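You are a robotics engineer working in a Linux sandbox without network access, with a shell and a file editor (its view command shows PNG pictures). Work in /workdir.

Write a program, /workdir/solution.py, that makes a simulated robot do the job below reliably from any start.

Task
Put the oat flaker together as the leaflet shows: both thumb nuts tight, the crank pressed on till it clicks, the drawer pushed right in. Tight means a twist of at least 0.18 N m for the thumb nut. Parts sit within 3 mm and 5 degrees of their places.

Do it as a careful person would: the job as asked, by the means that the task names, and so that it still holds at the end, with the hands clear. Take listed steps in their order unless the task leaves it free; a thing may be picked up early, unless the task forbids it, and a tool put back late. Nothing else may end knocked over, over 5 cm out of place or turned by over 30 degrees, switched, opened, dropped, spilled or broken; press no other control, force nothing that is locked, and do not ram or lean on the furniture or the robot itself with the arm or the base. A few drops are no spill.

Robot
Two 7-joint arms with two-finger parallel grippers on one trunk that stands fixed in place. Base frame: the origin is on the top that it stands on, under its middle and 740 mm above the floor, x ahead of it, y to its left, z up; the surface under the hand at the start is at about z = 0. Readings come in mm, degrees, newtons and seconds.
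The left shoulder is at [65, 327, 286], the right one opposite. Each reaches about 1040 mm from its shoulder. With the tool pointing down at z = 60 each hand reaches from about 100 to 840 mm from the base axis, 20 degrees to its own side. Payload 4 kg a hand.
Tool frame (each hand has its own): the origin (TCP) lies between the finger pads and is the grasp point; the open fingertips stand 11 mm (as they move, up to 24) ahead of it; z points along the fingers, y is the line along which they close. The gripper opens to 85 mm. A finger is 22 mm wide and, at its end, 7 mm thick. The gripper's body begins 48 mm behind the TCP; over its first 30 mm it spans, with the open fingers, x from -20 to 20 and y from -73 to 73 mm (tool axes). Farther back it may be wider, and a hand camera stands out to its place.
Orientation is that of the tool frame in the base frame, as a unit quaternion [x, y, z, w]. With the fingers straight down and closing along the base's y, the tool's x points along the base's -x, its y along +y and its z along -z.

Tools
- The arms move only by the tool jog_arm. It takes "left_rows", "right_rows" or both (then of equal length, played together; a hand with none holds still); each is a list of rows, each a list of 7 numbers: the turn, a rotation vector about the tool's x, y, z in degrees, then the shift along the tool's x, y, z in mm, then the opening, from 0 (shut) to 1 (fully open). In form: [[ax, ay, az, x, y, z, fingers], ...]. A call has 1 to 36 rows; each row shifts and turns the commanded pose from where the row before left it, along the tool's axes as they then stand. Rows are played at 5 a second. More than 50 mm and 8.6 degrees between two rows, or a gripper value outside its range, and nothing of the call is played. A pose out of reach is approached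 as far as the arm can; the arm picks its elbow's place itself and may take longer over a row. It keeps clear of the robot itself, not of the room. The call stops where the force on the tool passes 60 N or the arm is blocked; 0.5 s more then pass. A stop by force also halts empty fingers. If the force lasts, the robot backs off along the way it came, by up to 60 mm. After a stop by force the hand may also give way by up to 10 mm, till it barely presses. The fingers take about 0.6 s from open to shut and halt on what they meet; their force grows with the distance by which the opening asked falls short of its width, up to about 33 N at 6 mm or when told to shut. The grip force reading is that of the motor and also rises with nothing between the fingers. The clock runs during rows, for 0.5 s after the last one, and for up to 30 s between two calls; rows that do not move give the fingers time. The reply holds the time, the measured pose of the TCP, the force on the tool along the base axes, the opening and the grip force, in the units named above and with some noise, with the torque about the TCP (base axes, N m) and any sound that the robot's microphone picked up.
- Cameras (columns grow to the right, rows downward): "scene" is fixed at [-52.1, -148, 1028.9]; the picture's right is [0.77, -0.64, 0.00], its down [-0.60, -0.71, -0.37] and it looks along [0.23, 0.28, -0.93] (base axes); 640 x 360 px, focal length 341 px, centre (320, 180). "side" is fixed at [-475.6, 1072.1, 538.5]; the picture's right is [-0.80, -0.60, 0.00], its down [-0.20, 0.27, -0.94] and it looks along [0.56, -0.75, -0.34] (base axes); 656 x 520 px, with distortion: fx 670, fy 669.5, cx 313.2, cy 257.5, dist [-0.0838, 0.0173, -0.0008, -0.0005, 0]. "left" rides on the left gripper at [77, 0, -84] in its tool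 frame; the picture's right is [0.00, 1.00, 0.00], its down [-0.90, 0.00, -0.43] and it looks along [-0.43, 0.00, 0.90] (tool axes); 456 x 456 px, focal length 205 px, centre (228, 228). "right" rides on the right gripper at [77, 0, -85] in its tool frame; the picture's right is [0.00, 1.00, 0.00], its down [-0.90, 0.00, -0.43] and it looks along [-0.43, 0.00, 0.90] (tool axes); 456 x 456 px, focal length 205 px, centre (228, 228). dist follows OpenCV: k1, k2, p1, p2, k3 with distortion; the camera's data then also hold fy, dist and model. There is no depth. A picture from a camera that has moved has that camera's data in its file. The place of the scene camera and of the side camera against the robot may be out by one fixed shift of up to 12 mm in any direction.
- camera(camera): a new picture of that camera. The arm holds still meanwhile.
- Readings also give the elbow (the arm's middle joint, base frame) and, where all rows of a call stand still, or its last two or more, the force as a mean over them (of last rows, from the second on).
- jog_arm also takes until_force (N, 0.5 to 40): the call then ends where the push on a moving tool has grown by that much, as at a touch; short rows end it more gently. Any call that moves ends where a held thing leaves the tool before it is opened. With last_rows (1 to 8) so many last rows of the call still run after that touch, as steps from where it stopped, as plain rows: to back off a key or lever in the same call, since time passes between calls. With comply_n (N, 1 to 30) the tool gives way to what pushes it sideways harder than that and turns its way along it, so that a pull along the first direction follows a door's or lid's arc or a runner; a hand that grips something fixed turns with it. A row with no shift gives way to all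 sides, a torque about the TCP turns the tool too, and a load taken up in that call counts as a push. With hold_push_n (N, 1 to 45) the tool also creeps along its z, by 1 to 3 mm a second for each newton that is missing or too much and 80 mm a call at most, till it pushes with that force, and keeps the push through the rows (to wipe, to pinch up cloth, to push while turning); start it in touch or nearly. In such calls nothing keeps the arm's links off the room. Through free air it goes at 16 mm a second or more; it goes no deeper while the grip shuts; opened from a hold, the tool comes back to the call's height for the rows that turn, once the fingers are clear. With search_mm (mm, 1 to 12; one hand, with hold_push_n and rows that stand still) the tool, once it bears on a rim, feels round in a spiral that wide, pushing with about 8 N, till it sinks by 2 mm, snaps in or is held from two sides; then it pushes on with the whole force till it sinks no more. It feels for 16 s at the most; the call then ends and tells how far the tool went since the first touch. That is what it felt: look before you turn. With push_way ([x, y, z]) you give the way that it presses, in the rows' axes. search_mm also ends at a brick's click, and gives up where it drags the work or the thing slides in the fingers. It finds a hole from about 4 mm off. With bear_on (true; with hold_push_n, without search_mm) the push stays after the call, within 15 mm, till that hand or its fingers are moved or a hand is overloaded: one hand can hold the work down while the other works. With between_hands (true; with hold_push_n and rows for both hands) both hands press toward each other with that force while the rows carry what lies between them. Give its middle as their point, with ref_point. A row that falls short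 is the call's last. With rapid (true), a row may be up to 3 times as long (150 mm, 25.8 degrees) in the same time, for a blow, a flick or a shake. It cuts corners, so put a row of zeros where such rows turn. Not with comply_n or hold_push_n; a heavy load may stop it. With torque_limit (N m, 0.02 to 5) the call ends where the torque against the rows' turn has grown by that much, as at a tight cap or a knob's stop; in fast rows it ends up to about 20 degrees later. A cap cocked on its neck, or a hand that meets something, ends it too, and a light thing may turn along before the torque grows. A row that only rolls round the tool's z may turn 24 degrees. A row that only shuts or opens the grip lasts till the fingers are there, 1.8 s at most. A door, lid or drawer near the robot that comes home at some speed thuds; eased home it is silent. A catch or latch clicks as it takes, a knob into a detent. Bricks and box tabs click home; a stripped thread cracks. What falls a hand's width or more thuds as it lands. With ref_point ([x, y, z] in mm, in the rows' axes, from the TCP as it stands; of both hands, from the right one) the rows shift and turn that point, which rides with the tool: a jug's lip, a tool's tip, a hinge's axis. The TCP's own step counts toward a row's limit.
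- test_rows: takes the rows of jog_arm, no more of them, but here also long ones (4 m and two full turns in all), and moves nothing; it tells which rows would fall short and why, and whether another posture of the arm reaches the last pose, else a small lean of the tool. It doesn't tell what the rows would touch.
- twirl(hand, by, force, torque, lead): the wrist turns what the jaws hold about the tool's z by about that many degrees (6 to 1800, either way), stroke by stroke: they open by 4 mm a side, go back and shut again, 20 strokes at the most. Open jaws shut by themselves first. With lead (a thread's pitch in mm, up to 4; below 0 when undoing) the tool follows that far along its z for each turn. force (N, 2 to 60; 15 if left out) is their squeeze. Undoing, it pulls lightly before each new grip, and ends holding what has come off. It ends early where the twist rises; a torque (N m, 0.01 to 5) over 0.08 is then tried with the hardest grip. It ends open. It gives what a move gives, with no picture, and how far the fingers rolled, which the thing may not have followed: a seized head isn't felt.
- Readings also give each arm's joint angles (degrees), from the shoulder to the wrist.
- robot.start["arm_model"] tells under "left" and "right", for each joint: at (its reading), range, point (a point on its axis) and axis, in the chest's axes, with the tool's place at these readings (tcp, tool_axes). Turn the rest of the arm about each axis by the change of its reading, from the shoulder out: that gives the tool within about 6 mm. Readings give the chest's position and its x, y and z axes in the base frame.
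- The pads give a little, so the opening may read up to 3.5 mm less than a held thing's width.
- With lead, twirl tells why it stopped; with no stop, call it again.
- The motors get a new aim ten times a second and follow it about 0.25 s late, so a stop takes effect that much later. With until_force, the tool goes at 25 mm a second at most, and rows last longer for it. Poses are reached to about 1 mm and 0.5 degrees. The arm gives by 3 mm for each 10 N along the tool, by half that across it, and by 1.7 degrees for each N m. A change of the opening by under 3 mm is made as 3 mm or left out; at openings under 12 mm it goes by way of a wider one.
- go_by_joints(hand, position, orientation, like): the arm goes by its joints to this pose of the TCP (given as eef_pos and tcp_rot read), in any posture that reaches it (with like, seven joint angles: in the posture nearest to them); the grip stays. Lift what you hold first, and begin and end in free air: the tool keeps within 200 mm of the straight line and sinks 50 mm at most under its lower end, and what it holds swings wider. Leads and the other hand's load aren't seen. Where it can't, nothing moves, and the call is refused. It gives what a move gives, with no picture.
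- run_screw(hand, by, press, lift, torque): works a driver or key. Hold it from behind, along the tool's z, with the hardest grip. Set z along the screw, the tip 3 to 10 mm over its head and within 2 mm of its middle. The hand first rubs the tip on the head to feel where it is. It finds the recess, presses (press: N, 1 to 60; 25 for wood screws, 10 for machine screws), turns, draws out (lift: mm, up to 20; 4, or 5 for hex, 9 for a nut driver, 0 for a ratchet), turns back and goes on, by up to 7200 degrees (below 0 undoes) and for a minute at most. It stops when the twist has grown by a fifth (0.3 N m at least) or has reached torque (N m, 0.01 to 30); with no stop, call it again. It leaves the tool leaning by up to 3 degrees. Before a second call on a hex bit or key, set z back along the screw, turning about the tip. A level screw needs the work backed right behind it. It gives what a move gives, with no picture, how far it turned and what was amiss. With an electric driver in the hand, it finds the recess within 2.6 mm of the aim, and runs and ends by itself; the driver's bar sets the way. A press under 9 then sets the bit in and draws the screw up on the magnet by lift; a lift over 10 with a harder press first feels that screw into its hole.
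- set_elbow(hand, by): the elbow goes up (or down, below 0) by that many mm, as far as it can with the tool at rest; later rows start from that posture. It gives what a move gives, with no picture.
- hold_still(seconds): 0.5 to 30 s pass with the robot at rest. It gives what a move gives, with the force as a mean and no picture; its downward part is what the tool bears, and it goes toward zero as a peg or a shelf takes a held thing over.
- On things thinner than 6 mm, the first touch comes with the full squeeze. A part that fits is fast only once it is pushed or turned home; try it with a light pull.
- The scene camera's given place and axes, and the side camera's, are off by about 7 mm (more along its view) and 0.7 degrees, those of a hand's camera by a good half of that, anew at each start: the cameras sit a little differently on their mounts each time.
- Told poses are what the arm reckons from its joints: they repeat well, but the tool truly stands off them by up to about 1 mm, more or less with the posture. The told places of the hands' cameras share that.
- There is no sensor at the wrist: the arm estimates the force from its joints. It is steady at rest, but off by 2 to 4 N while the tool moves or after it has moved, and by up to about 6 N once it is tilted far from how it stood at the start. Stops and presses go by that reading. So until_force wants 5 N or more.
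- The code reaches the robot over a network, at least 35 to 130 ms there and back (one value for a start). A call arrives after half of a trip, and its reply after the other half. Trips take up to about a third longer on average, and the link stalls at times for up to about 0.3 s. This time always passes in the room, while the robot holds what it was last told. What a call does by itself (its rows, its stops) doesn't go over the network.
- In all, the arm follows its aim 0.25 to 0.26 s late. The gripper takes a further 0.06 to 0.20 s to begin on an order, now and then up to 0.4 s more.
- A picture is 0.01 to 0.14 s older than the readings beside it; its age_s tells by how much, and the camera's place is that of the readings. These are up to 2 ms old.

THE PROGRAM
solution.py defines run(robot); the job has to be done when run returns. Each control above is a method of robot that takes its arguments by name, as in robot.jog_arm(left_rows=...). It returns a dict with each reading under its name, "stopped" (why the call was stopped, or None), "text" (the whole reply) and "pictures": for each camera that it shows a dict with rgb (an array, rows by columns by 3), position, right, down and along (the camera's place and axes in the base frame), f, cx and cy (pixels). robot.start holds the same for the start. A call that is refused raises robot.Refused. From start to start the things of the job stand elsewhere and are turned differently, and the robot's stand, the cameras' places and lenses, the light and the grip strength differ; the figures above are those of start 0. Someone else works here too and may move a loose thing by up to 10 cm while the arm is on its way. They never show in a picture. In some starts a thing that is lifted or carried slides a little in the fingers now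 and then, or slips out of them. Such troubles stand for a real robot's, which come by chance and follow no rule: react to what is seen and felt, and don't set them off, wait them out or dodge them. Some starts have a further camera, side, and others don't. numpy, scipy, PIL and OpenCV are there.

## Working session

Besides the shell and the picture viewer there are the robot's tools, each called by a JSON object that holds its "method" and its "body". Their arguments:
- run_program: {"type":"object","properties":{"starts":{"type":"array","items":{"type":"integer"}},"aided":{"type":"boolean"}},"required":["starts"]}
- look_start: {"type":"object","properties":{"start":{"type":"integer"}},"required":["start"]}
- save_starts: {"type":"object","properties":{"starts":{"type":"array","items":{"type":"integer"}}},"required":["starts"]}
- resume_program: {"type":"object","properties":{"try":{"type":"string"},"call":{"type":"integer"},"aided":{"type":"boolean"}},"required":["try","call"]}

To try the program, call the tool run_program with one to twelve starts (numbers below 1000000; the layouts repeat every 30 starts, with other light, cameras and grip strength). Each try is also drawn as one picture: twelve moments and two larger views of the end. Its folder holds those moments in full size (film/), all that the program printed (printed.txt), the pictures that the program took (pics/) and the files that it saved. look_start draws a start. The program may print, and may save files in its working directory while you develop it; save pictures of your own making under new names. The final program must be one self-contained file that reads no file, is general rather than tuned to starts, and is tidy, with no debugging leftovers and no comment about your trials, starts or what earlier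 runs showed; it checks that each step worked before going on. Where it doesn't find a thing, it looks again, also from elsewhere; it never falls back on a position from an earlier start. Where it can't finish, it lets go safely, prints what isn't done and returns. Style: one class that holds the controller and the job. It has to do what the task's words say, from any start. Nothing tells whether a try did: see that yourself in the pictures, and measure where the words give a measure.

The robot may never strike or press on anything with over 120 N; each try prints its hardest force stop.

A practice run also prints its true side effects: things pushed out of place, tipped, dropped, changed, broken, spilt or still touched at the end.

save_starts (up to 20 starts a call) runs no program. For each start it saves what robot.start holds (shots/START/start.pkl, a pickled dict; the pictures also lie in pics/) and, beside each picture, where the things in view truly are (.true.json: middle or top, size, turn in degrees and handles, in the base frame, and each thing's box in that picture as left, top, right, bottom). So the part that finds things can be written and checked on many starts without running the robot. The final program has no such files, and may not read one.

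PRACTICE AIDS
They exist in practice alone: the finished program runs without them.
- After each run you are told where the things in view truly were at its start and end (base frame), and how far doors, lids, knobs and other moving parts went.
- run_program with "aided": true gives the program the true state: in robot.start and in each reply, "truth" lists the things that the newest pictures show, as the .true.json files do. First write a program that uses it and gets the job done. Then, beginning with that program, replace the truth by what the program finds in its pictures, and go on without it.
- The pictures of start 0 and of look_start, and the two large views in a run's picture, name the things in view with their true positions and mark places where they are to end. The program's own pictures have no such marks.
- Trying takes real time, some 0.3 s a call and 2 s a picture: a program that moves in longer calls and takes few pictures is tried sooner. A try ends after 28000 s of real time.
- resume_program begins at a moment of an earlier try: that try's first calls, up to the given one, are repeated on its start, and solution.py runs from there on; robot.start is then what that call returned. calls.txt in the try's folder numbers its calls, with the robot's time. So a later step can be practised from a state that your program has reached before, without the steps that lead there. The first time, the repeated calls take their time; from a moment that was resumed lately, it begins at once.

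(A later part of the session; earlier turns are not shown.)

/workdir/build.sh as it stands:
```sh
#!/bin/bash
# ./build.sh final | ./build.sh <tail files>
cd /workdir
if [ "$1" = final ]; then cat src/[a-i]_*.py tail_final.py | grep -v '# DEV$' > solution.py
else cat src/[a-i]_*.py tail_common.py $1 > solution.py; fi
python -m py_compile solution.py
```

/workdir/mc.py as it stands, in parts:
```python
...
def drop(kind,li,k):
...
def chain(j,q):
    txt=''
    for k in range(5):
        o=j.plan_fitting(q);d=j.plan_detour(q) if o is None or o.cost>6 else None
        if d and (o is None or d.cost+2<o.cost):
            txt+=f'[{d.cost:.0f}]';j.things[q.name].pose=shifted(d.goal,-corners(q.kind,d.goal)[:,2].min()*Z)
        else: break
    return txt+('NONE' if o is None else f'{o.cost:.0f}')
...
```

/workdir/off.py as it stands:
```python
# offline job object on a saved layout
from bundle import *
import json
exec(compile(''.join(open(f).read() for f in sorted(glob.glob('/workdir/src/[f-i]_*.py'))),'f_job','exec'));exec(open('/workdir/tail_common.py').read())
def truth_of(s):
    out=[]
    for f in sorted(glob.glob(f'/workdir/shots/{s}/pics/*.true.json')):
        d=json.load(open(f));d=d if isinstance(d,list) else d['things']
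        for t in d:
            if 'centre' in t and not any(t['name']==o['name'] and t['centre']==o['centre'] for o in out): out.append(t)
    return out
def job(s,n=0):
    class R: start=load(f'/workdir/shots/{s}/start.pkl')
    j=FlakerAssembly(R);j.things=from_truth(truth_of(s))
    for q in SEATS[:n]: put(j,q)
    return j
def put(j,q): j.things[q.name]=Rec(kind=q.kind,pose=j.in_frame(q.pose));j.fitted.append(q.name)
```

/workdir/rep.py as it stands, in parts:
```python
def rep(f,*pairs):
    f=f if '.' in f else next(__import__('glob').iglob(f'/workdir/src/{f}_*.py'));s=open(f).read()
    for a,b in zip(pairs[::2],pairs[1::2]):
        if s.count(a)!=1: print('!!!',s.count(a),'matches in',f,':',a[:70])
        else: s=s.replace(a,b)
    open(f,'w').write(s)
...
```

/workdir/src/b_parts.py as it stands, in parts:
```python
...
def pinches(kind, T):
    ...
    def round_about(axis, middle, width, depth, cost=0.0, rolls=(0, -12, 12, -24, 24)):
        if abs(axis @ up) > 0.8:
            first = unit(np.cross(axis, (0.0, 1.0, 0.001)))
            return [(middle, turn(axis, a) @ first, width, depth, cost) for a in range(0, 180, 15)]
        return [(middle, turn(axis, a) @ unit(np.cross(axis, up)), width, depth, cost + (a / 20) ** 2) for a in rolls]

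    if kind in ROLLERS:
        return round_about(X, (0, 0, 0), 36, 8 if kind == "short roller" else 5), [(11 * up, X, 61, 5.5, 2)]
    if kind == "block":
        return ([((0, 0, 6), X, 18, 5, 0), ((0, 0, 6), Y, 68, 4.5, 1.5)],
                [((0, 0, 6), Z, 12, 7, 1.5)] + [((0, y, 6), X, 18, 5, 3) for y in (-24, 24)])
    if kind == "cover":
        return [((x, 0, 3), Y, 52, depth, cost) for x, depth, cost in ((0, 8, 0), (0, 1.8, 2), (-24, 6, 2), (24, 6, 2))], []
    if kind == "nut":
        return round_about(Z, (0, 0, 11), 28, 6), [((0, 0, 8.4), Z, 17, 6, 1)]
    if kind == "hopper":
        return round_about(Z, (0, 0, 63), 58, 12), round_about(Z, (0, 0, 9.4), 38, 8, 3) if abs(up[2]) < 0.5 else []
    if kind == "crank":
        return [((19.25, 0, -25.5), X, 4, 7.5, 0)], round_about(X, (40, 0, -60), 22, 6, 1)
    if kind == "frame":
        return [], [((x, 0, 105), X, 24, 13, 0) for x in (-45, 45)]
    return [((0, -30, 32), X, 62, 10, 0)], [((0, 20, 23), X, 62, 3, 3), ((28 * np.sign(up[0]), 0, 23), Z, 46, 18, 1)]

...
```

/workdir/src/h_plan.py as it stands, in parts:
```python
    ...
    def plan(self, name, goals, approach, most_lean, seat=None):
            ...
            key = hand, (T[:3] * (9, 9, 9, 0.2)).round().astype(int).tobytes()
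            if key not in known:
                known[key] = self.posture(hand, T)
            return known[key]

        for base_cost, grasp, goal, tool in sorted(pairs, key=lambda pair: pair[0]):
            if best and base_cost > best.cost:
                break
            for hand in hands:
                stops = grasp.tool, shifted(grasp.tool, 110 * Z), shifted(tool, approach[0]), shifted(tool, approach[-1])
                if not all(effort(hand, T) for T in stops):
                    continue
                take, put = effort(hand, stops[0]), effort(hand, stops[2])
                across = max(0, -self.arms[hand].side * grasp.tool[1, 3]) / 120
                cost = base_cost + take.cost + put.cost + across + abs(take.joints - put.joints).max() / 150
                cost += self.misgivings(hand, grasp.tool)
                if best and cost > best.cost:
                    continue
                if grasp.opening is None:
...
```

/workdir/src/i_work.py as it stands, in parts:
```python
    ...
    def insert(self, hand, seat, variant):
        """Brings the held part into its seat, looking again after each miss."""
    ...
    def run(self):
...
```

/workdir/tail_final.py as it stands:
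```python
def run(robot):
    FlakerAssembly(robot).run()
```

```bash
cd /workdir && cat src/c_vis.py src/d_find.py; cat tail_dev.py tail_common.py
```

```text
# ---------------------------------------------------------------- fitting shapes to pictures

def make_view(picture, mount=np.eye(4)):
    """A picture with its camera's pose, corrected by what is known of the camera's mount."""
    axes = np.array([picture["right"], picture["down"], picture["along"]]).T
    told = pose(picture["position"], Rotation.from_matrix(axes).as_matrix())
    image = np.ascontiguousarray(picture["rgb"], np.uint8)
    free = np.zeros(image.shape[:2], bool)
    free[3:-3, 3:-3] = True
    return Rec(image=image, told=told, pose=told @ mount, f=picture["f"], free=free, field=None,
               centre=np.array([picture["cx"], picture["cy"]]) - 0.5)


def project(view, points):
    """Pixel places and depths of base-frame points."""
    local = (points - view.pose[:3, 3]) @ view.pose[:3, :3]
    depth = np.maximum(local[..., 2], 1.0)
    return local[..., :2] / depth[..., None] * view.f + view.centre, depth


def sample(image, uv):
    uv = uv.astype(np.float32)
    return cv2.remap(image, uv[..., 0], uv[..., 1], cv2.INTER_LINEAR, borderMode=cv2.BORDER_REPLICATE).astype(np.float32)


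def is_open(view, uv):
    """Which pixel places show the room rather than the gripper or nothing."""
    height, width = view.free.shape
    u = np.clip(uv[..., 0] + 0.5, 0, width - 1).astype(int)
    v = np.clip(uv[..., 1] + 0.5, 0, height - 1).astype(int)
    return view.free[v, u]


def edges_in_view(form, T, view, others=()):
    """A part's visible edge points with their pixel places and the normals in the picture."""
    eye = view.pose[:3, 3]
    points, tangents = outline(form, place(inv(T), eye))
    points, tangents = place(T, points), tangents @ T[:3, :3].T
    uv, depth = project(view, points)
    run = project(view, points + tangents)[0] - uv
    keep = is_open(view, uv) & (depth > 25) & (np.linalg.norm(run, axis=1) > 0.25 * view.f / depth)
    for other, where, shrink in others:
        back = inv(where)
        keep[keep] = ~hidden(other.body, place(back, points[keep]), place(back, eye), shrink)
    return points[keep], uv[keep], unit(run[keep]) @ ((0, 1), (-1, 0))


def find_edges(view, uv, normals, reach):
    """How far along each normal the likeliest picture edge lies, and its strength (0 to 1)."""
    steps = np.arange(-np.ceil(2 * reach) - 3, np.ceil(2 * reach) + 3.5) / 2
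    line = uv[:, None] + steps[:, None] * normals[:, None]
    side = 1.1 * normals[:, None, ::-1] * (1, -1)
    left, middle, right = (sample(view.image, line + k * side) for k in (-1, 0, 1))
    mean = (left + middle + right) / 3
    across = np.linalg.norm(mean[:, 2:] - mean[:, :-2], axis=2)
    along = np.linalg.norm(right - left, axis=2)[:, 1:-1] / 2.2
    before, peak, after = across[:, :-2], across[:, 1:-1], across[:, 2:]
    strength = (peak - along[:, 1:-1] - 2) / (mean[:, 2:-2].mean(2) + 25)
    strength = np.where((peak >= before) & (peak > after), np.maximum(strength, 0), 0)
    strength = strength / (strength + 0.12)
    offset = steps[2:-2] + 0.25 * (before - after) / np.minimum(before - 2 * peak + after, -1e-6)
    best = np.arange(len(uv)), np.argmax(strength * np.exp(-0.7 * (steps[2:-2] / reach) ** 2), 1)
    return np.where(strength[best] > 0, offset[best], reach), strength[best]


def edge_terms(form, T, view, reach, others=()):
    """Edge offsets (px), strengths, and how a shift and turn of the part would change them."""
    points, uv, normals = edges_in_view(form, T, view, others)
    if len(points) < 3:
        return np.zeros(0), np.zeros(0), np.zeros((0, 6))
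    offset, strength = find_edges(view, uv, normals, reach)
    depth = project(view, points)[1]
    slope = np.c_[normals * view.f, -((uv - view.centre) * normals).sum(1)] / depth[:, None]
    slope = slope @ view.pose[:3, :3].T
    return offset, strength, np.c_[slope, np.radians(np.cross(points - T[:3, 3], slope))]


def weights(offset, strength, reach):
    return strength / (1 + (offset / (0.3 * reach)) ** 2) ** 1.5


def fit(form, T, views, spread, reaches=(4, 3, 2, 1.5, 1.2), others=(), axes=np.eye(3)):
    """Refines a pose on the pictures' edges.

    spread tells how far the pose may be off along and about the given axes.  Returns the pose
    and the share of the part's edges that the pictures bear out.
    """
    frame = np.kron(np.eye(2), axes)
    prior = frame @ np.diag(np.asarray(spread, float) ** -2) @ frame.T
    start = T
    for reach in reaches:
        terms = [edge_terms(form, T, view, reach, others) for view in views]
        offset, strength, slopes = (np.concatenate(t) for t in zip(*terms))
        if len(offset) < 12:
            return Rec(pose=start, score=0.0, count=len(offset))
        step = np.zeros(6)
        for _ in range(4):
            w = weights(offset - slopes @ step, strength, reach) / (0.4 * reach) ** 2
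            step = np.linalg.solve(slopes.T * w @ slopes + prior,
                                   slopes.T * w @ offset + prior @ gap(T, start))
        T = nudged(T, step)
    near = np.exp(-((offset - slopes @ step) / 0.8) ** 2)
    return Rec(pose=T, score=float(np.mean(near * np.minimum(strength / 0.45, 1))), count=len(offset))


def edge_field(image):
    """Each pixel's edge as a vector at twice its angle, of a length between 0 and 1."""
    gx, gy = (cv2.Sobel(image, cv2.CV_32F, *d, ksize=3) / 8 for d in ((1, 0), (0, 1)))
    field = np.dstack([(gx * gx - gy * gy).sum(2), 2 * (gx * gy).sum(2)])
    floor = 0.06 * (cv2.blur(image.mean(2, np.float32), (5, 5)) + 25)
    return field / (np.linalg.norm(field, axis=2) + floor ** 2)[..., None]


def match(form, T, views, steps, others=()):
    """How well the pictures' edges fit the part after each of many small steps from T."""
    turns = Rotation.from_rotvec(steps[:, 3:], degrees=True).as_matrix()
    total, count = np.zeros(len(steps)), 0
    for view in views:
        points, _, normals = edges_in_view(form, T, view, others)
        every = len(points) // 160 + 1
        points, normals = points[::every], normals[::every]
        if len(points) < 5:
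            continue
        if view.field is None:
            view.field = cv2.GaussianBlur(edge_field(view.image), (0, 0), 1.0) * view.free[..., None]
        moved = (points - T[:3, 3]) @ turns.transpose(0, 2, 1) + (T[:3, 3] + steps[:, :3])[:, None]
        doubled = np.c_[normals[:, 0] ** 2 - normals[:, 1] ** 2, 2 * normals.prod(1)]
        total += (sample(view.field, project(view, moved)[0]) * doubled).sum((1, 2))
        count += len(points)
    return total / max(count, 1)


def grid(*ranges):
    return np.array(list(itertools.product(*ranges)), float)


def peaks(steps, scores, count, spacing):
    """The best of the steps that lie at least so far apart."""
    scores, found = scores.copy(), []
    while len(found) < count and scores.max() > -np.inf:
        found.append(steps[np.argmax(scores)])
        scores[np.linalg.norm(steps - found[-1], axis=1) < spacing] = -np.inf
    return found


def refine(form, T, views, spread, others=(), slack=6.0):
    """Like fit, for a standing part that may be off by slack (mm and degrees)."""
    shifts = np.linspace(-slack, slack, 2 * int(slack / 1.5) + 1)
    steps = grid(shifts, shifts, [0], [0], [0], np.linspace(-slack, slack, 2 * int(slack / 3) + 1))
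    scores = match(form, T, views, steps, others)
    fits = [fit(form, nudged(T, step), views, spread, (3, 2, 1.5, 1.2, 1), others)
            for step in peaks(steps, scores, 2, 4)]
    return max(fits, key=lambda f: f.score)


def fit_in_hand(form, T, view, others, pivot):
    """Like fit, for a part that may have slid between the pads, and turned there by up to pivot degrees."""
    axes = view.tool[:3, :3]
    slips = grid(np.arange(-8, 8.1), [0], np.arange(-6, 12.1), [0], np.arange(-pivot, pivot + 1, 2), [0])
    steps = slips @ np.kron(np.eye(2), axes.T)
    steps[:, :3] += np.radians(np.cross(steps[:, 3:], T[:3, 3] - view.tool[:3, 3]))
    scores = match(form, T, [view], steps, others)
    spread = (1.5, 0.5, 1.5, 0.6, pivot / 10, 0.6)
    fits = [fit(form, nudged(T, step), [view], spread, (2.5, 2, 1.5, 1.2, 1.2, 1), others, axes)
            for step in [np.zeros(6)] + peaks(steps, scores, 7, 3)]
    return max(fits, key=lambda f: f.score - np.dot(apart(T, f.pose), (0.006, 0.005)))


def fit_mount(form, T, views):
    """The pose of a standing part and the offset of the camera that took the views, found together."""
    loose = [refine(form, T, [view], (6, 6, 6, 0.5, 0.5, 3), slack=15) for view in views]
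    poses = [seen.pose for seen in loose]
    state = np.zeros(12)
    prior = np.array([30, 30, 0.7, 0.15, 0.15, 10, 6, 6, 8, 0.5, 0.5, 0.5]) ** -2.0
    play = np.diag(np.array([0.3, 0.3, 0.3, 0.06, 0.06, 0.06]) ** 2)
    for reach in (2, 1.5, 1.2, 1.2, 1):
        normal, right = np.diag(prior), -prior * state
        for i, view in enumerate(views):
            poses[i] = fit(form, poses[i], [view], (2, 2, 2, 1, 1, 1), (reach,)).pose
            offset, strength, slopes = edge_terms(form, poses[i], view, reach)
            information = slopes.T * weights(offset, strength, reach) @ slopes / 4 + 1e-6 * np.eye(6)
            trust = np.linalg.inv(np.linalg.inv(information) + play)

            def miss(s):
                camera = view.told @ nudged(np.eye(4), s[6:])
                return gap(nudged(T, s[:6]), camera @ inv(view.pose) @ poses[i])

            error = miss(state)
            slope = np.array([miss(state + 0.01 * d) - error for d in np.eye(12)]).T / 0.01
            if reach < 2:
                trust = trust / (1 + error @ trust @ error / 12)
            normal += slope.T @ trust @ slope
            right -= slope.T @ trust @ error
        state += np.linalg.solve(normal, right)
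    T, mount = nudged(T, state[:6]), nudged(np.eye(4), state[6:])
    for view in views:
        view.pose = view.told @ mount
    return T, mount, fit(form, T, views, [0.01] * 6, (1.2,)).score


# ---------------------------------------------------------------- finding things

def make_chart(views, low, high, cell):
    """A top-down chart of the room between two corners (x, y); its levels are drawn as needed."""
    size = tuple(int(n) for n in (np.subtract(high, low) / cell)[::-1])
    return Rec(views=views, low=np.array(low, float), cell=cell, size=size, levels={},
               images=[cv2.GaussianBlur(view.image, (0, 0), 0.2 * cell) for view in views])


def chart_level(chart, level):
    """The edges so many cells over the table, as far as the pictures agree on them; rows run along x."""
    if level not in chart.levels:
        to_room = np.array([[0, chart.cell, chart.low[0]], [chart.cell, 0, chart.low[1]], [0, 0, level * chart.cell], [0, 0, 1]])
        columns, rows = np.arange(chart.size[0], dtype=np.float32), np.arange(chart.size[1], dtype=np.float32)[:, None]
        total, count = np.zeros((*chart.size[::-1], 2), np.float32), np.float32(0.3)
        for view, image in zip(chart.views, chart.images):
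            lens = np.array([[view.f, 0, view.centre[0]], [0, view.f, view.centre[1]], [0, 0, 1]])
            H = lens @ (inv(view.pose) @ to_room)[:3]
            shown = cv2.warpPerspective(view.free.astype(np.uint8), H, chart.size, flags=cv2.WARP_INVERSE_MAP)
            depth = np.float32(H[2, 0]) * columns + np.float32(H[2, 1]) * rows + np.float32(H[2, 2])
            weight = (cv2.erode(shown, None) & (depth > 60)) * (400 / np.maximum(depth, 250)) ** 2
            if weight.any():
                flat = cv2.warpPerspective(image, H, chart.size, flags=cv2.WARP_INVERSE_MAP | cv2.INTER_LINEAR)
                total += edge_field(flat) * weight[..., None]
                count = count + weight
        field = cv2.GaussianBlur(total / (count + 0 * columns + 0 * rows)[..., None], (0, 0), 0.7)
        chart.levels[level] = cv2.split(field)
    return chart.levels[level]


def sightings(kind, lie, chart, floor, count):
    """The likeliest poses (score, pose) of a part that lies in a given way on a top at height floor."""
    T = resting(kind, lie, np.array([0, 0, floor]), 0)
    points, tangents = outline(SHAPES[kind], place(inv(T), (1, 1, 3000)))
    points, tangents = place(T, points), tangents @ T[:3, :3].T
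    level = np.flatnonzero(abs(tangents[:, 2]) < 0.85)
    level = level[np.linspace(0, len(level) - 1, min(len(level), 70)).astype(int)]
    points, doubled = points[level], 2 * np.radians([heading(t[[1, 0]]) + 90 for t in tangents[level]])
    lengthwise = np.cos(doubled) > 0
    reach = int(np.linalg.norm(points[:, :2], axis=1).max() / chart.cell) + 2
    levels = (points[:, 2] / chart.cell).round().astype(int)
    planes = {k: [np.pad(plane, reach) for plane in chart_level(chart, k)] for k in set(levels)}
    width, height = chart.size
    best, best_yaw = np.zeros((height, width), np.float32), np.zeros((height, width), np.float32)
    for yaw in np.arange(0, lie.period, min(15, 130 / reach)):
        cells = (place(spin(Z, yaw), points)[:, :2] / chart.cell).round().astype(int) + reach
        sums = np.zeros((2, height, width), np.float32)
        for (i, j), k, angle, group in zip(cells, levels, doubled - 2 * np.radians(yaw), lengthwise):
            for plane, share in zip(planes[k], (np.cos(angle), np.sin(angle))):
                cv2.scaleAdd(plane[i:i + height, j:j + width], share, sums[int(group)], sums[int(group)])
        shares = np.maximum(sums, 0) / np.maximum([(~lengthwise).sum(), lengthwise.sum()], 1).astype(np.float32)[:, None, None]
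        score = shares[0] + shares[1] if min(lengthwise.sum(), (~lengthwise).sum()) < 4 else 2 * np.sqrt(shares[0] * shares[1])
        best_yaw[score > best] = yaw
        best = np.maximum(best, score)
    found = []
    for _ in range(count):
        i, j = np.unravel_index(np.argmax(best), best.shape)
        spot = np.r_[chart.low + chart.cell * np.array([i, j]), floor]
        found.append((float(best[i, j]), resting(kind, lie, spot, best_yaw[i, j])))
        cv2.circle(best, (int(j), int(i)), min(reach // 2 + 2, int(20 / chart.cell) + 1), 0, -1)
    return found


def nearest_views(views, point, count=5):
    """The closest of the views that show a point."""
    showing = [view for view in views if project(view, point)[1] > 60 and is_open(view, project(view, point)[0])]
    return sorted(showing, key=lambda view: np.linalg.norm(view.pose[:3, 3] - point))[:count]


def overlap(a, b):
    """Whether two things would take up the same room."""
    if np.linalg.norm(middle(a.kind, a.pose) - middle(b.kind, b.pose)) > radius(a.kind) + radius(b.kind):
        return False
    for one, other in ((a, b), (b, a)):
        centre = middle(one.kind, np.eye(4))
        inner = np.vstack([centre + k * (SHAPES[one.kind].points - centre) for k in (0.6, 0.9)])
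        inner = inner[clearance(SHAPES[one.kind].body, inner) < 0]
        if (clearance(SHAPES[other.kind].body, place(inv(other.pose) @ one.pose, inner)) < -1).mean() > 0.1:
            return True
    return False


def screens(things, T):
    """The things that may hide something at T, as fit() takes them."""
    return [(SHAPES[t.kind], t.pose, 0.3) for t in things if np.linalg.norm((t.pose - T)[:2, 3]) < 190]


def rated(kind, seen, views, others):
    """A fit with its score weighed by how much of the thing is in sight, and by its telling detail.

    Large things are sought before the cameras' mounts are known, so each picture gets some play.
    """
    seen.kind = kind
    if radius(kind) > 100:
        singly = [fit(SHAPES[kind], seen.pose, [view], (3, 3, 3, 0.2, 0.2, 0.4), (3, 2, 1.2, 1), others) for view in views]
        seen.score = sum(f.score * f.count for f in singly) / max(sum(f.count for f in singly), 1)
    screened = max(sum(len(edges_in_view(SHAPES[kind], seen.pose, view)[0]) for view in views) - seen.count, 0)
    seen.score -= max(seen.score - 0.3, 0) * (screened / (screened + seen.count + 1)) ** 2
    seen.score *= min(seen.count / max(60, 1.5 * radius(kind)), 1)
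    if kind in MARKS:
        mark = fit(MARKS[kind], seen.pose, views, [0.2] * 6, (1.5, 1), [(SHAPES[kind], seen.pose, 0.6), *others])
        if mark.count >= 12:
            seen.score = 0.7 * seen.score + 0.3 * min(mark.score, seen.score + 0.1)
    return seen


def examine(kind, T, views, others, slack):
    """Refines and rates a pose at which a thing may be lying."""
    return rated(kind, refine(SHAPES[kind], T, views, (4, 4, 0.7, 0.4, 0.4, 3), others, slack), views, others)


def examine_tipped(seen, views, others):
    """The same sighting, or a clearly better one in which the part is propped up on something."""
    centre = middle(seen.kind, seen.pose)
    tips = [pose(centre) @ spin(axis, 9) @ pose(-centre) @ seen.pose for axis in (0 * X, X, -X, Y, -Y)]
    fits = [fit(SHAPES[seen.kind], T, views, (4, 4, 4, 7, 7, 4), (4, 3, 2, 1.5, 1.2, 1), others) for T in tips]
    best = rated(seen.kind, max(fits, key=lambda f: f.score), views, others)
    best.score -= 0.06
    return best if best.score > seen.score else seen


def search(kind, chart, floors, things, guesses=()):
    """The sightings of a kind of thing that leave room for the known things, best first."""
    count = max(30 // (len(RESTS[kind]) * len(floors)), 6)
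    found = [s for lie in RESTS[kind] for floor in floors for s in sightings(kind, lie, chart, floor, count)]
    poses = [T for _, T in sorted(found, key=lambda s: -s[0])]

    def free(T):
        return not any(overlap(Rec(kind=kind, pose=T), thing) for thing in things)

    def setting(T):
        return nearest_views(chart.views, middle(kind, T)), screens(things, T)

    poses = list(itertools.islice(filter(free, poses), 24))
    if kind in ("long roller", "drawer"):
        poses += [T @ spin(Z, 180) for T in poses[:6]]
    seen = [examine(kind, T, *setting(T), 1.5 * chart.cell) for T in [*guesses, *poses] if len(setting(T)[0]) > 1]
    seen.sort(key=lambda s: -s.score)
    if radius(kind) < 100:
        seen[:4] = [examine_tipped(s, *setting(s.pose)) for s in seen[:4]]
    return sorted((s for s in seen if free(s.pose)), key=lambda s: -s.score)


def run(robot):
    import builtins,time
    j=FlakerAssembly(robot);instrument(j);pr=builtins.print;log=open('log.txt','w');t0=time.time()
    def p(*a,**k):
        s=' '.join(map(str,a));log.write(s+'\n');log.flush()
        if s[0].isupper() or s[:3].strip().isupper() and s[2:6].isupper(): pr(f"[{j.reading['clock']:.0f}s v{j.cnt[0]}]",s[:200])
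    builtins.print=p
    try: j.run()
    finally: builtins.print=pr;print('real',round(time.time()-t0),'cpu',round(time.process_time()))


import pickle,traceback
np.set_printoptions(precision=2,suppress=True,linewidth=200)
KIND={'oat flaker frame':'frame','bearing block':'block','roller cover':'cover','oat hopper':'hopper','oat drawer':'drawer','thumb nut':'nut','flaker crank':'crank','oat flaker leaflet':'leaflet','hopper board':'board','roller board':'board'}
def from_truth(truth):
    out={}
    for t in truth:
        n=t['name']
        if 'size' not in t: continue
        T=pose(t['centre'],turn(Z,t['yaw']))
        k=KIND.get(n,n)
        if k not in SHAPES: continue
        if k=='frame': T=T@pose((0,20,-78))
        if k=='short roller': T=T@spin(Z,-90)
        if k=='long roller': T=T@spin(Z,-90)@pose((-14.3,0,0))
        if k=='block': T=T@(spin(Y,180) if t['tilt']>170 else np.eye(4))@pose((0,0,2.7))
        if k=='cover': T=T@pose((0,0,-3))
        if k=='hopper': T=T@pose((0,0,-39))
        if k=='nut': T=T@pose((0,0,-8.7))
        if k=='drawer': T=T@pose((0,10,-23))
        if k=='crank': T=T@spin(Z,5)@pose((-34.5,-29,0))@spin(X,90)
        if k in('leaflet','board'): T[2,3]=0
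        name=n if k=='board' else k
        if k in('block','nut'): name=('left ' if 'left '+k not in out else 'right ')+k
        out[name]=Rec(kind=k,pose=T)
    return out
CENTRE={'frame':(0,-20,78),'long roller':(14.5,0,0),'block':(0,0,-3),'cover':(0,0,3),'hopper':(0,0,39),'nut':(0,0,8.7),'drawer':(0,-10,23),'crank':(33,0,-30)}
def instrument(j,dump=True):
    robot=j.robot;cam=robot.camera;last={}
    def camera(**k):
        r=cam(**k);new=r.get('truth') or []
        old=[t for t in last.get('truth') or [] if 'centre' in t and not any(t['name']==n['name'] and (t['name'] not in('thumb nut','bearing block') or np.linalg.norm(np.subtract(t['centre'],n['centre']))<3) for n in new if 'centre' in n)]
        old=[t for t in old if sum(n['name']==t['name'] for n in new)<2]
        last['truth']=new+old;return r
    robot.camera=camera
    snap=j.snap;cnt=[0]
    def s2(hand,**k):
        v=snap(hand,**k);cnt[0]+=1
        if dump: pickle.dump(dict(view=vars(v)|dict(image=v.image.astype(np.uint8)),things={n:vars(t) for n,t in j.things.items()},hand=hand,held=j.arms[hand].held and vars(j.arms[hand].held),truth=last['truth'],clock=j.reading['clock'],fitted=list(j.fitted),mounts={h:a.mount for h,a in j.arms.items()},opening={h:a.opening for h,a in j.arms.items()}),open(f'v{cnt[0]:03d}.pkl','wb'))
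        return v
    j.snap=s2
    def error(k,T):
        c=place(T,CENTRE.get(k,(0,0,0)))
        ts=[t for t in last.get('truth') or [] if KIND.get(t['name'],t['name'])==k and 'centre' in t]
        if not ts: return f'[v{cnt[0]}]'
        t=min(ts,key=lambda t:np.linalg.norm(c-t['centre']))
        return f"[v{cnt[0]}] err {(c-t['centre']).round(1)} tilt {angle_between(T[:3,0 if k in ROLLERS+('crank',) else 2],Z):.1f}/{t['tilt']}"
    def probe():
        s2('right');F=inv(j.things['frame'].pose)
        print('PROBE',[(place(F,t['centre']).round(1).tolist(),t['tilt']) for t in last['truth'] if t['name']=='flaker crank'])
    j.probe=probe
    j.error=error;j.last=last;j.cnt=cnt
def restore(robot):
    import base64
    d=pickle.loads(base64.b64decode(STATE));j=FlakerAssembly(robot);j.things={n:Rec(**t) for n,t in d['things'].items()};j.fitted=d['fitted']
    for h,a in j.arms.items(): a.mount=d['mounts'][h];a.opening=d.get('opening',{}).get(h,j.width(h))
    if d['held']: j.arms[d['hand']].held=Rec(**d['held']);j.arms[d['hand']].opening=0
    instrument(j);j.last['truth']=robot.start.get('truth');return j
```

```bash
cd /workdir && cat tmp/mc1.txt; cat > tmp/prof.py <<'E'
import sys
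sys.argv=['mc.py','1','1']
sys.path.insert(0,'/workdir')
from mc import *
import cProfile,pstats
s,j,q=drop('nut',3,0)
t0=time.time()
cProfile.run('print(chain(j,q))','tmp/prof.out')
print(time.time()-t0)
pstats.Stats('tmp/prof.out').sort_stats('cumtime').print_stats(14)
E
(timeout 500 python mc.py 1 4 drawer:1234 > tmp/mc2.txt 2>&1 &); timeout 500 python tmp/prof.py | tail -30; cat tmp/mc2.txt
```

```text
NONE
144.6357033252716
Mon Jan  4 05:54:02 2027    tmp/prof.out

         82581616 function calls (82431755 primitive calls) in 144.635 seconds

   Ordered by: cumulative time
   List reduced from 197 to 14 due to restriction <14>

   ncalls  tottime  percall  cumtime  percall filename:lineno(function)
        1    0.000    0.000  144.635  144.635 {built-in method builtins.exec}
        1    0.000    0.000  144.635  144.635 <string>:1(<module>)
        1    0.000    0.000  144.635  144.635 /workdir/mc.py:21(chain)
        1    0.000    0.000  144.314  144.314 f_job:647(plan_detour)
       42    1.925    0.046  144.257    3.435 f_job:561(plan)
     41/2    0.110    0.003  144.105   72.052 f_job:631(plan_set_down)
       39    0.001    0.000  138.456    3.550 f_job:652(onward)
   282005    1.545    0.000  104.993    0.000 f_job:578(effort)
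223522/83484    0.195    0.000  104.732    0.001 {built-in method builtins.all}
   301423    0.189    0.000  104.663    0.000 f_job:589(<genexpr>)
    85202    8.620    0.000  102.762    0.001 f_job:131(posture)
    85202    5.744    0.000   53.512    0.001 /workdir/src/b_parts.py:178(postures)
   360749   17.811    0.000   33.650    0.000 /workdir/src/b_parts.py:198(line_distance)
     5327    0.053    0.000   23.927    0.004 f_job:174(hand_room)


drawer 1 0/4  18s
drawer 2 0/4  17s
```

```bash
cd /workdir && cat rep.py; python - <<'E'
from rep import *
rep('h',"""                break
            for hand in hands:
""","""                break
            for hand in hands if grasp.opening != 0 else ():
""")
rep('b',"return round_about(Z, (0, 0, 11), 28, 6), [","return round_about(Z, (0, 0, 11), 28, 6 if up[2] > -0.5 else 4.2), [")
E
cat tmp/mc2.txt; timeout 500 python tmp/prof.py | tail -30
```

```text
def rep(f,*pairs):
    f=f if '.' in f else next(__import__('glob').iglob(f'/workdir/src/{f}_*.py'));s=open(f).read()
    for a,b in zip(pairs[::2],pairs[1::2]):
        if s.count(a)!=1: print('!!!',s.count(a),'matches in',f,':',a[:70])
        else: s=s.replace(a,b)
    open(f,'w').write(s)
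def fn(f,name,new):
    "replace (or delete) a whole def"
    import re
    f=next(__import__('glob').iglob(f'/workdir/src/{f}_*.py'));s=open(f).read()
    m=re.search(r'^( *)def '+name+r'\(.*\n(?:(?:\1 .*)?\n)*',s,re.M)
    if not m: return print('!!! no def',name)
    tail=m.group(0)[len(m.group(0).rstrip('\n')):]
    open(f,'w').write(s[:m.start()]+(new.strip('\n')+tail if new else '')+s[m.end():])
drawer 1 0/4  18s
drawer 2 0/4  17s
[15][19]7
150.6340456008911
Mon Jan  4 05:57:10 2027    tmp/prof.out

         87757085 function calls (87605798 primitive calls) in 150.632 seconds

   Ordered by: cumulative time
   List reduced from 197 to 14 due to restriction <14>

   ncalls  tottime  percall  cumtime  percall filename:lineno(function)
        1    0.000    0.000  150.632  150.632 {built-in method builtins.exec}
        1    0.000    0.000  150.632  150.632 <string>:1(<module>)
        1    0.000    0.000  150.632  150.632 /workdir/mc.py:21(chain)
       85    2.583    0.030  150.098    1.766 f_job:561(plan)
        3    0.000    0.000  150.035   50.012 f_job:647(plan_detour)
     79/4    0.109    0.001  149.713   37.428 f_job:631(plan_set_down)
       78    0.001    0.000  137.164    1.759 f_job:652(onward)
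   240313    1.144    0.000   80.338    0.000 f_job:578(effort)
198220/76344    0.170    0.000   80.187    0.001 {built-in method builtins.all}
   263871    0.145    0.000   80.102    0.000 f_job:589(<genexpr>)
    73974    6.609    0.000   78.636    0.001 f_job:131(posture)
    11854    0.069    0.000   44.966    0.004 f_job:174(hand_room)
    11854   10.526    0.001   44.034    0.004 f_job:160(room)
    73974    4.497    0.000   41.236    0.001 /workdir/src/b_parts.py:178(postures)
```

```bash
cd /workdir && ./build.sh tail_dev.py && cat tmp/mc2.txt; pkill -f mc.py; (nice -n 19 timeout 4000 python mc.py 1 5 drawer:34 hopper:13 nut:3 > tmp/mc1.txt 2>&1 &) ; free -m; df -h /workdir | tail -1
```

```text
drawer 1 0/4  18s
drawer 2 0/4  17s
drawer 3 0/4  16s
drawer 4 0/4  19s
               total        used        free      shared  buff/cache   available
Mem:            3984         405        3129          13         693        3579
Swap:              0           0           0
/dev/vda        252G  7.8G   74G  10% /
```

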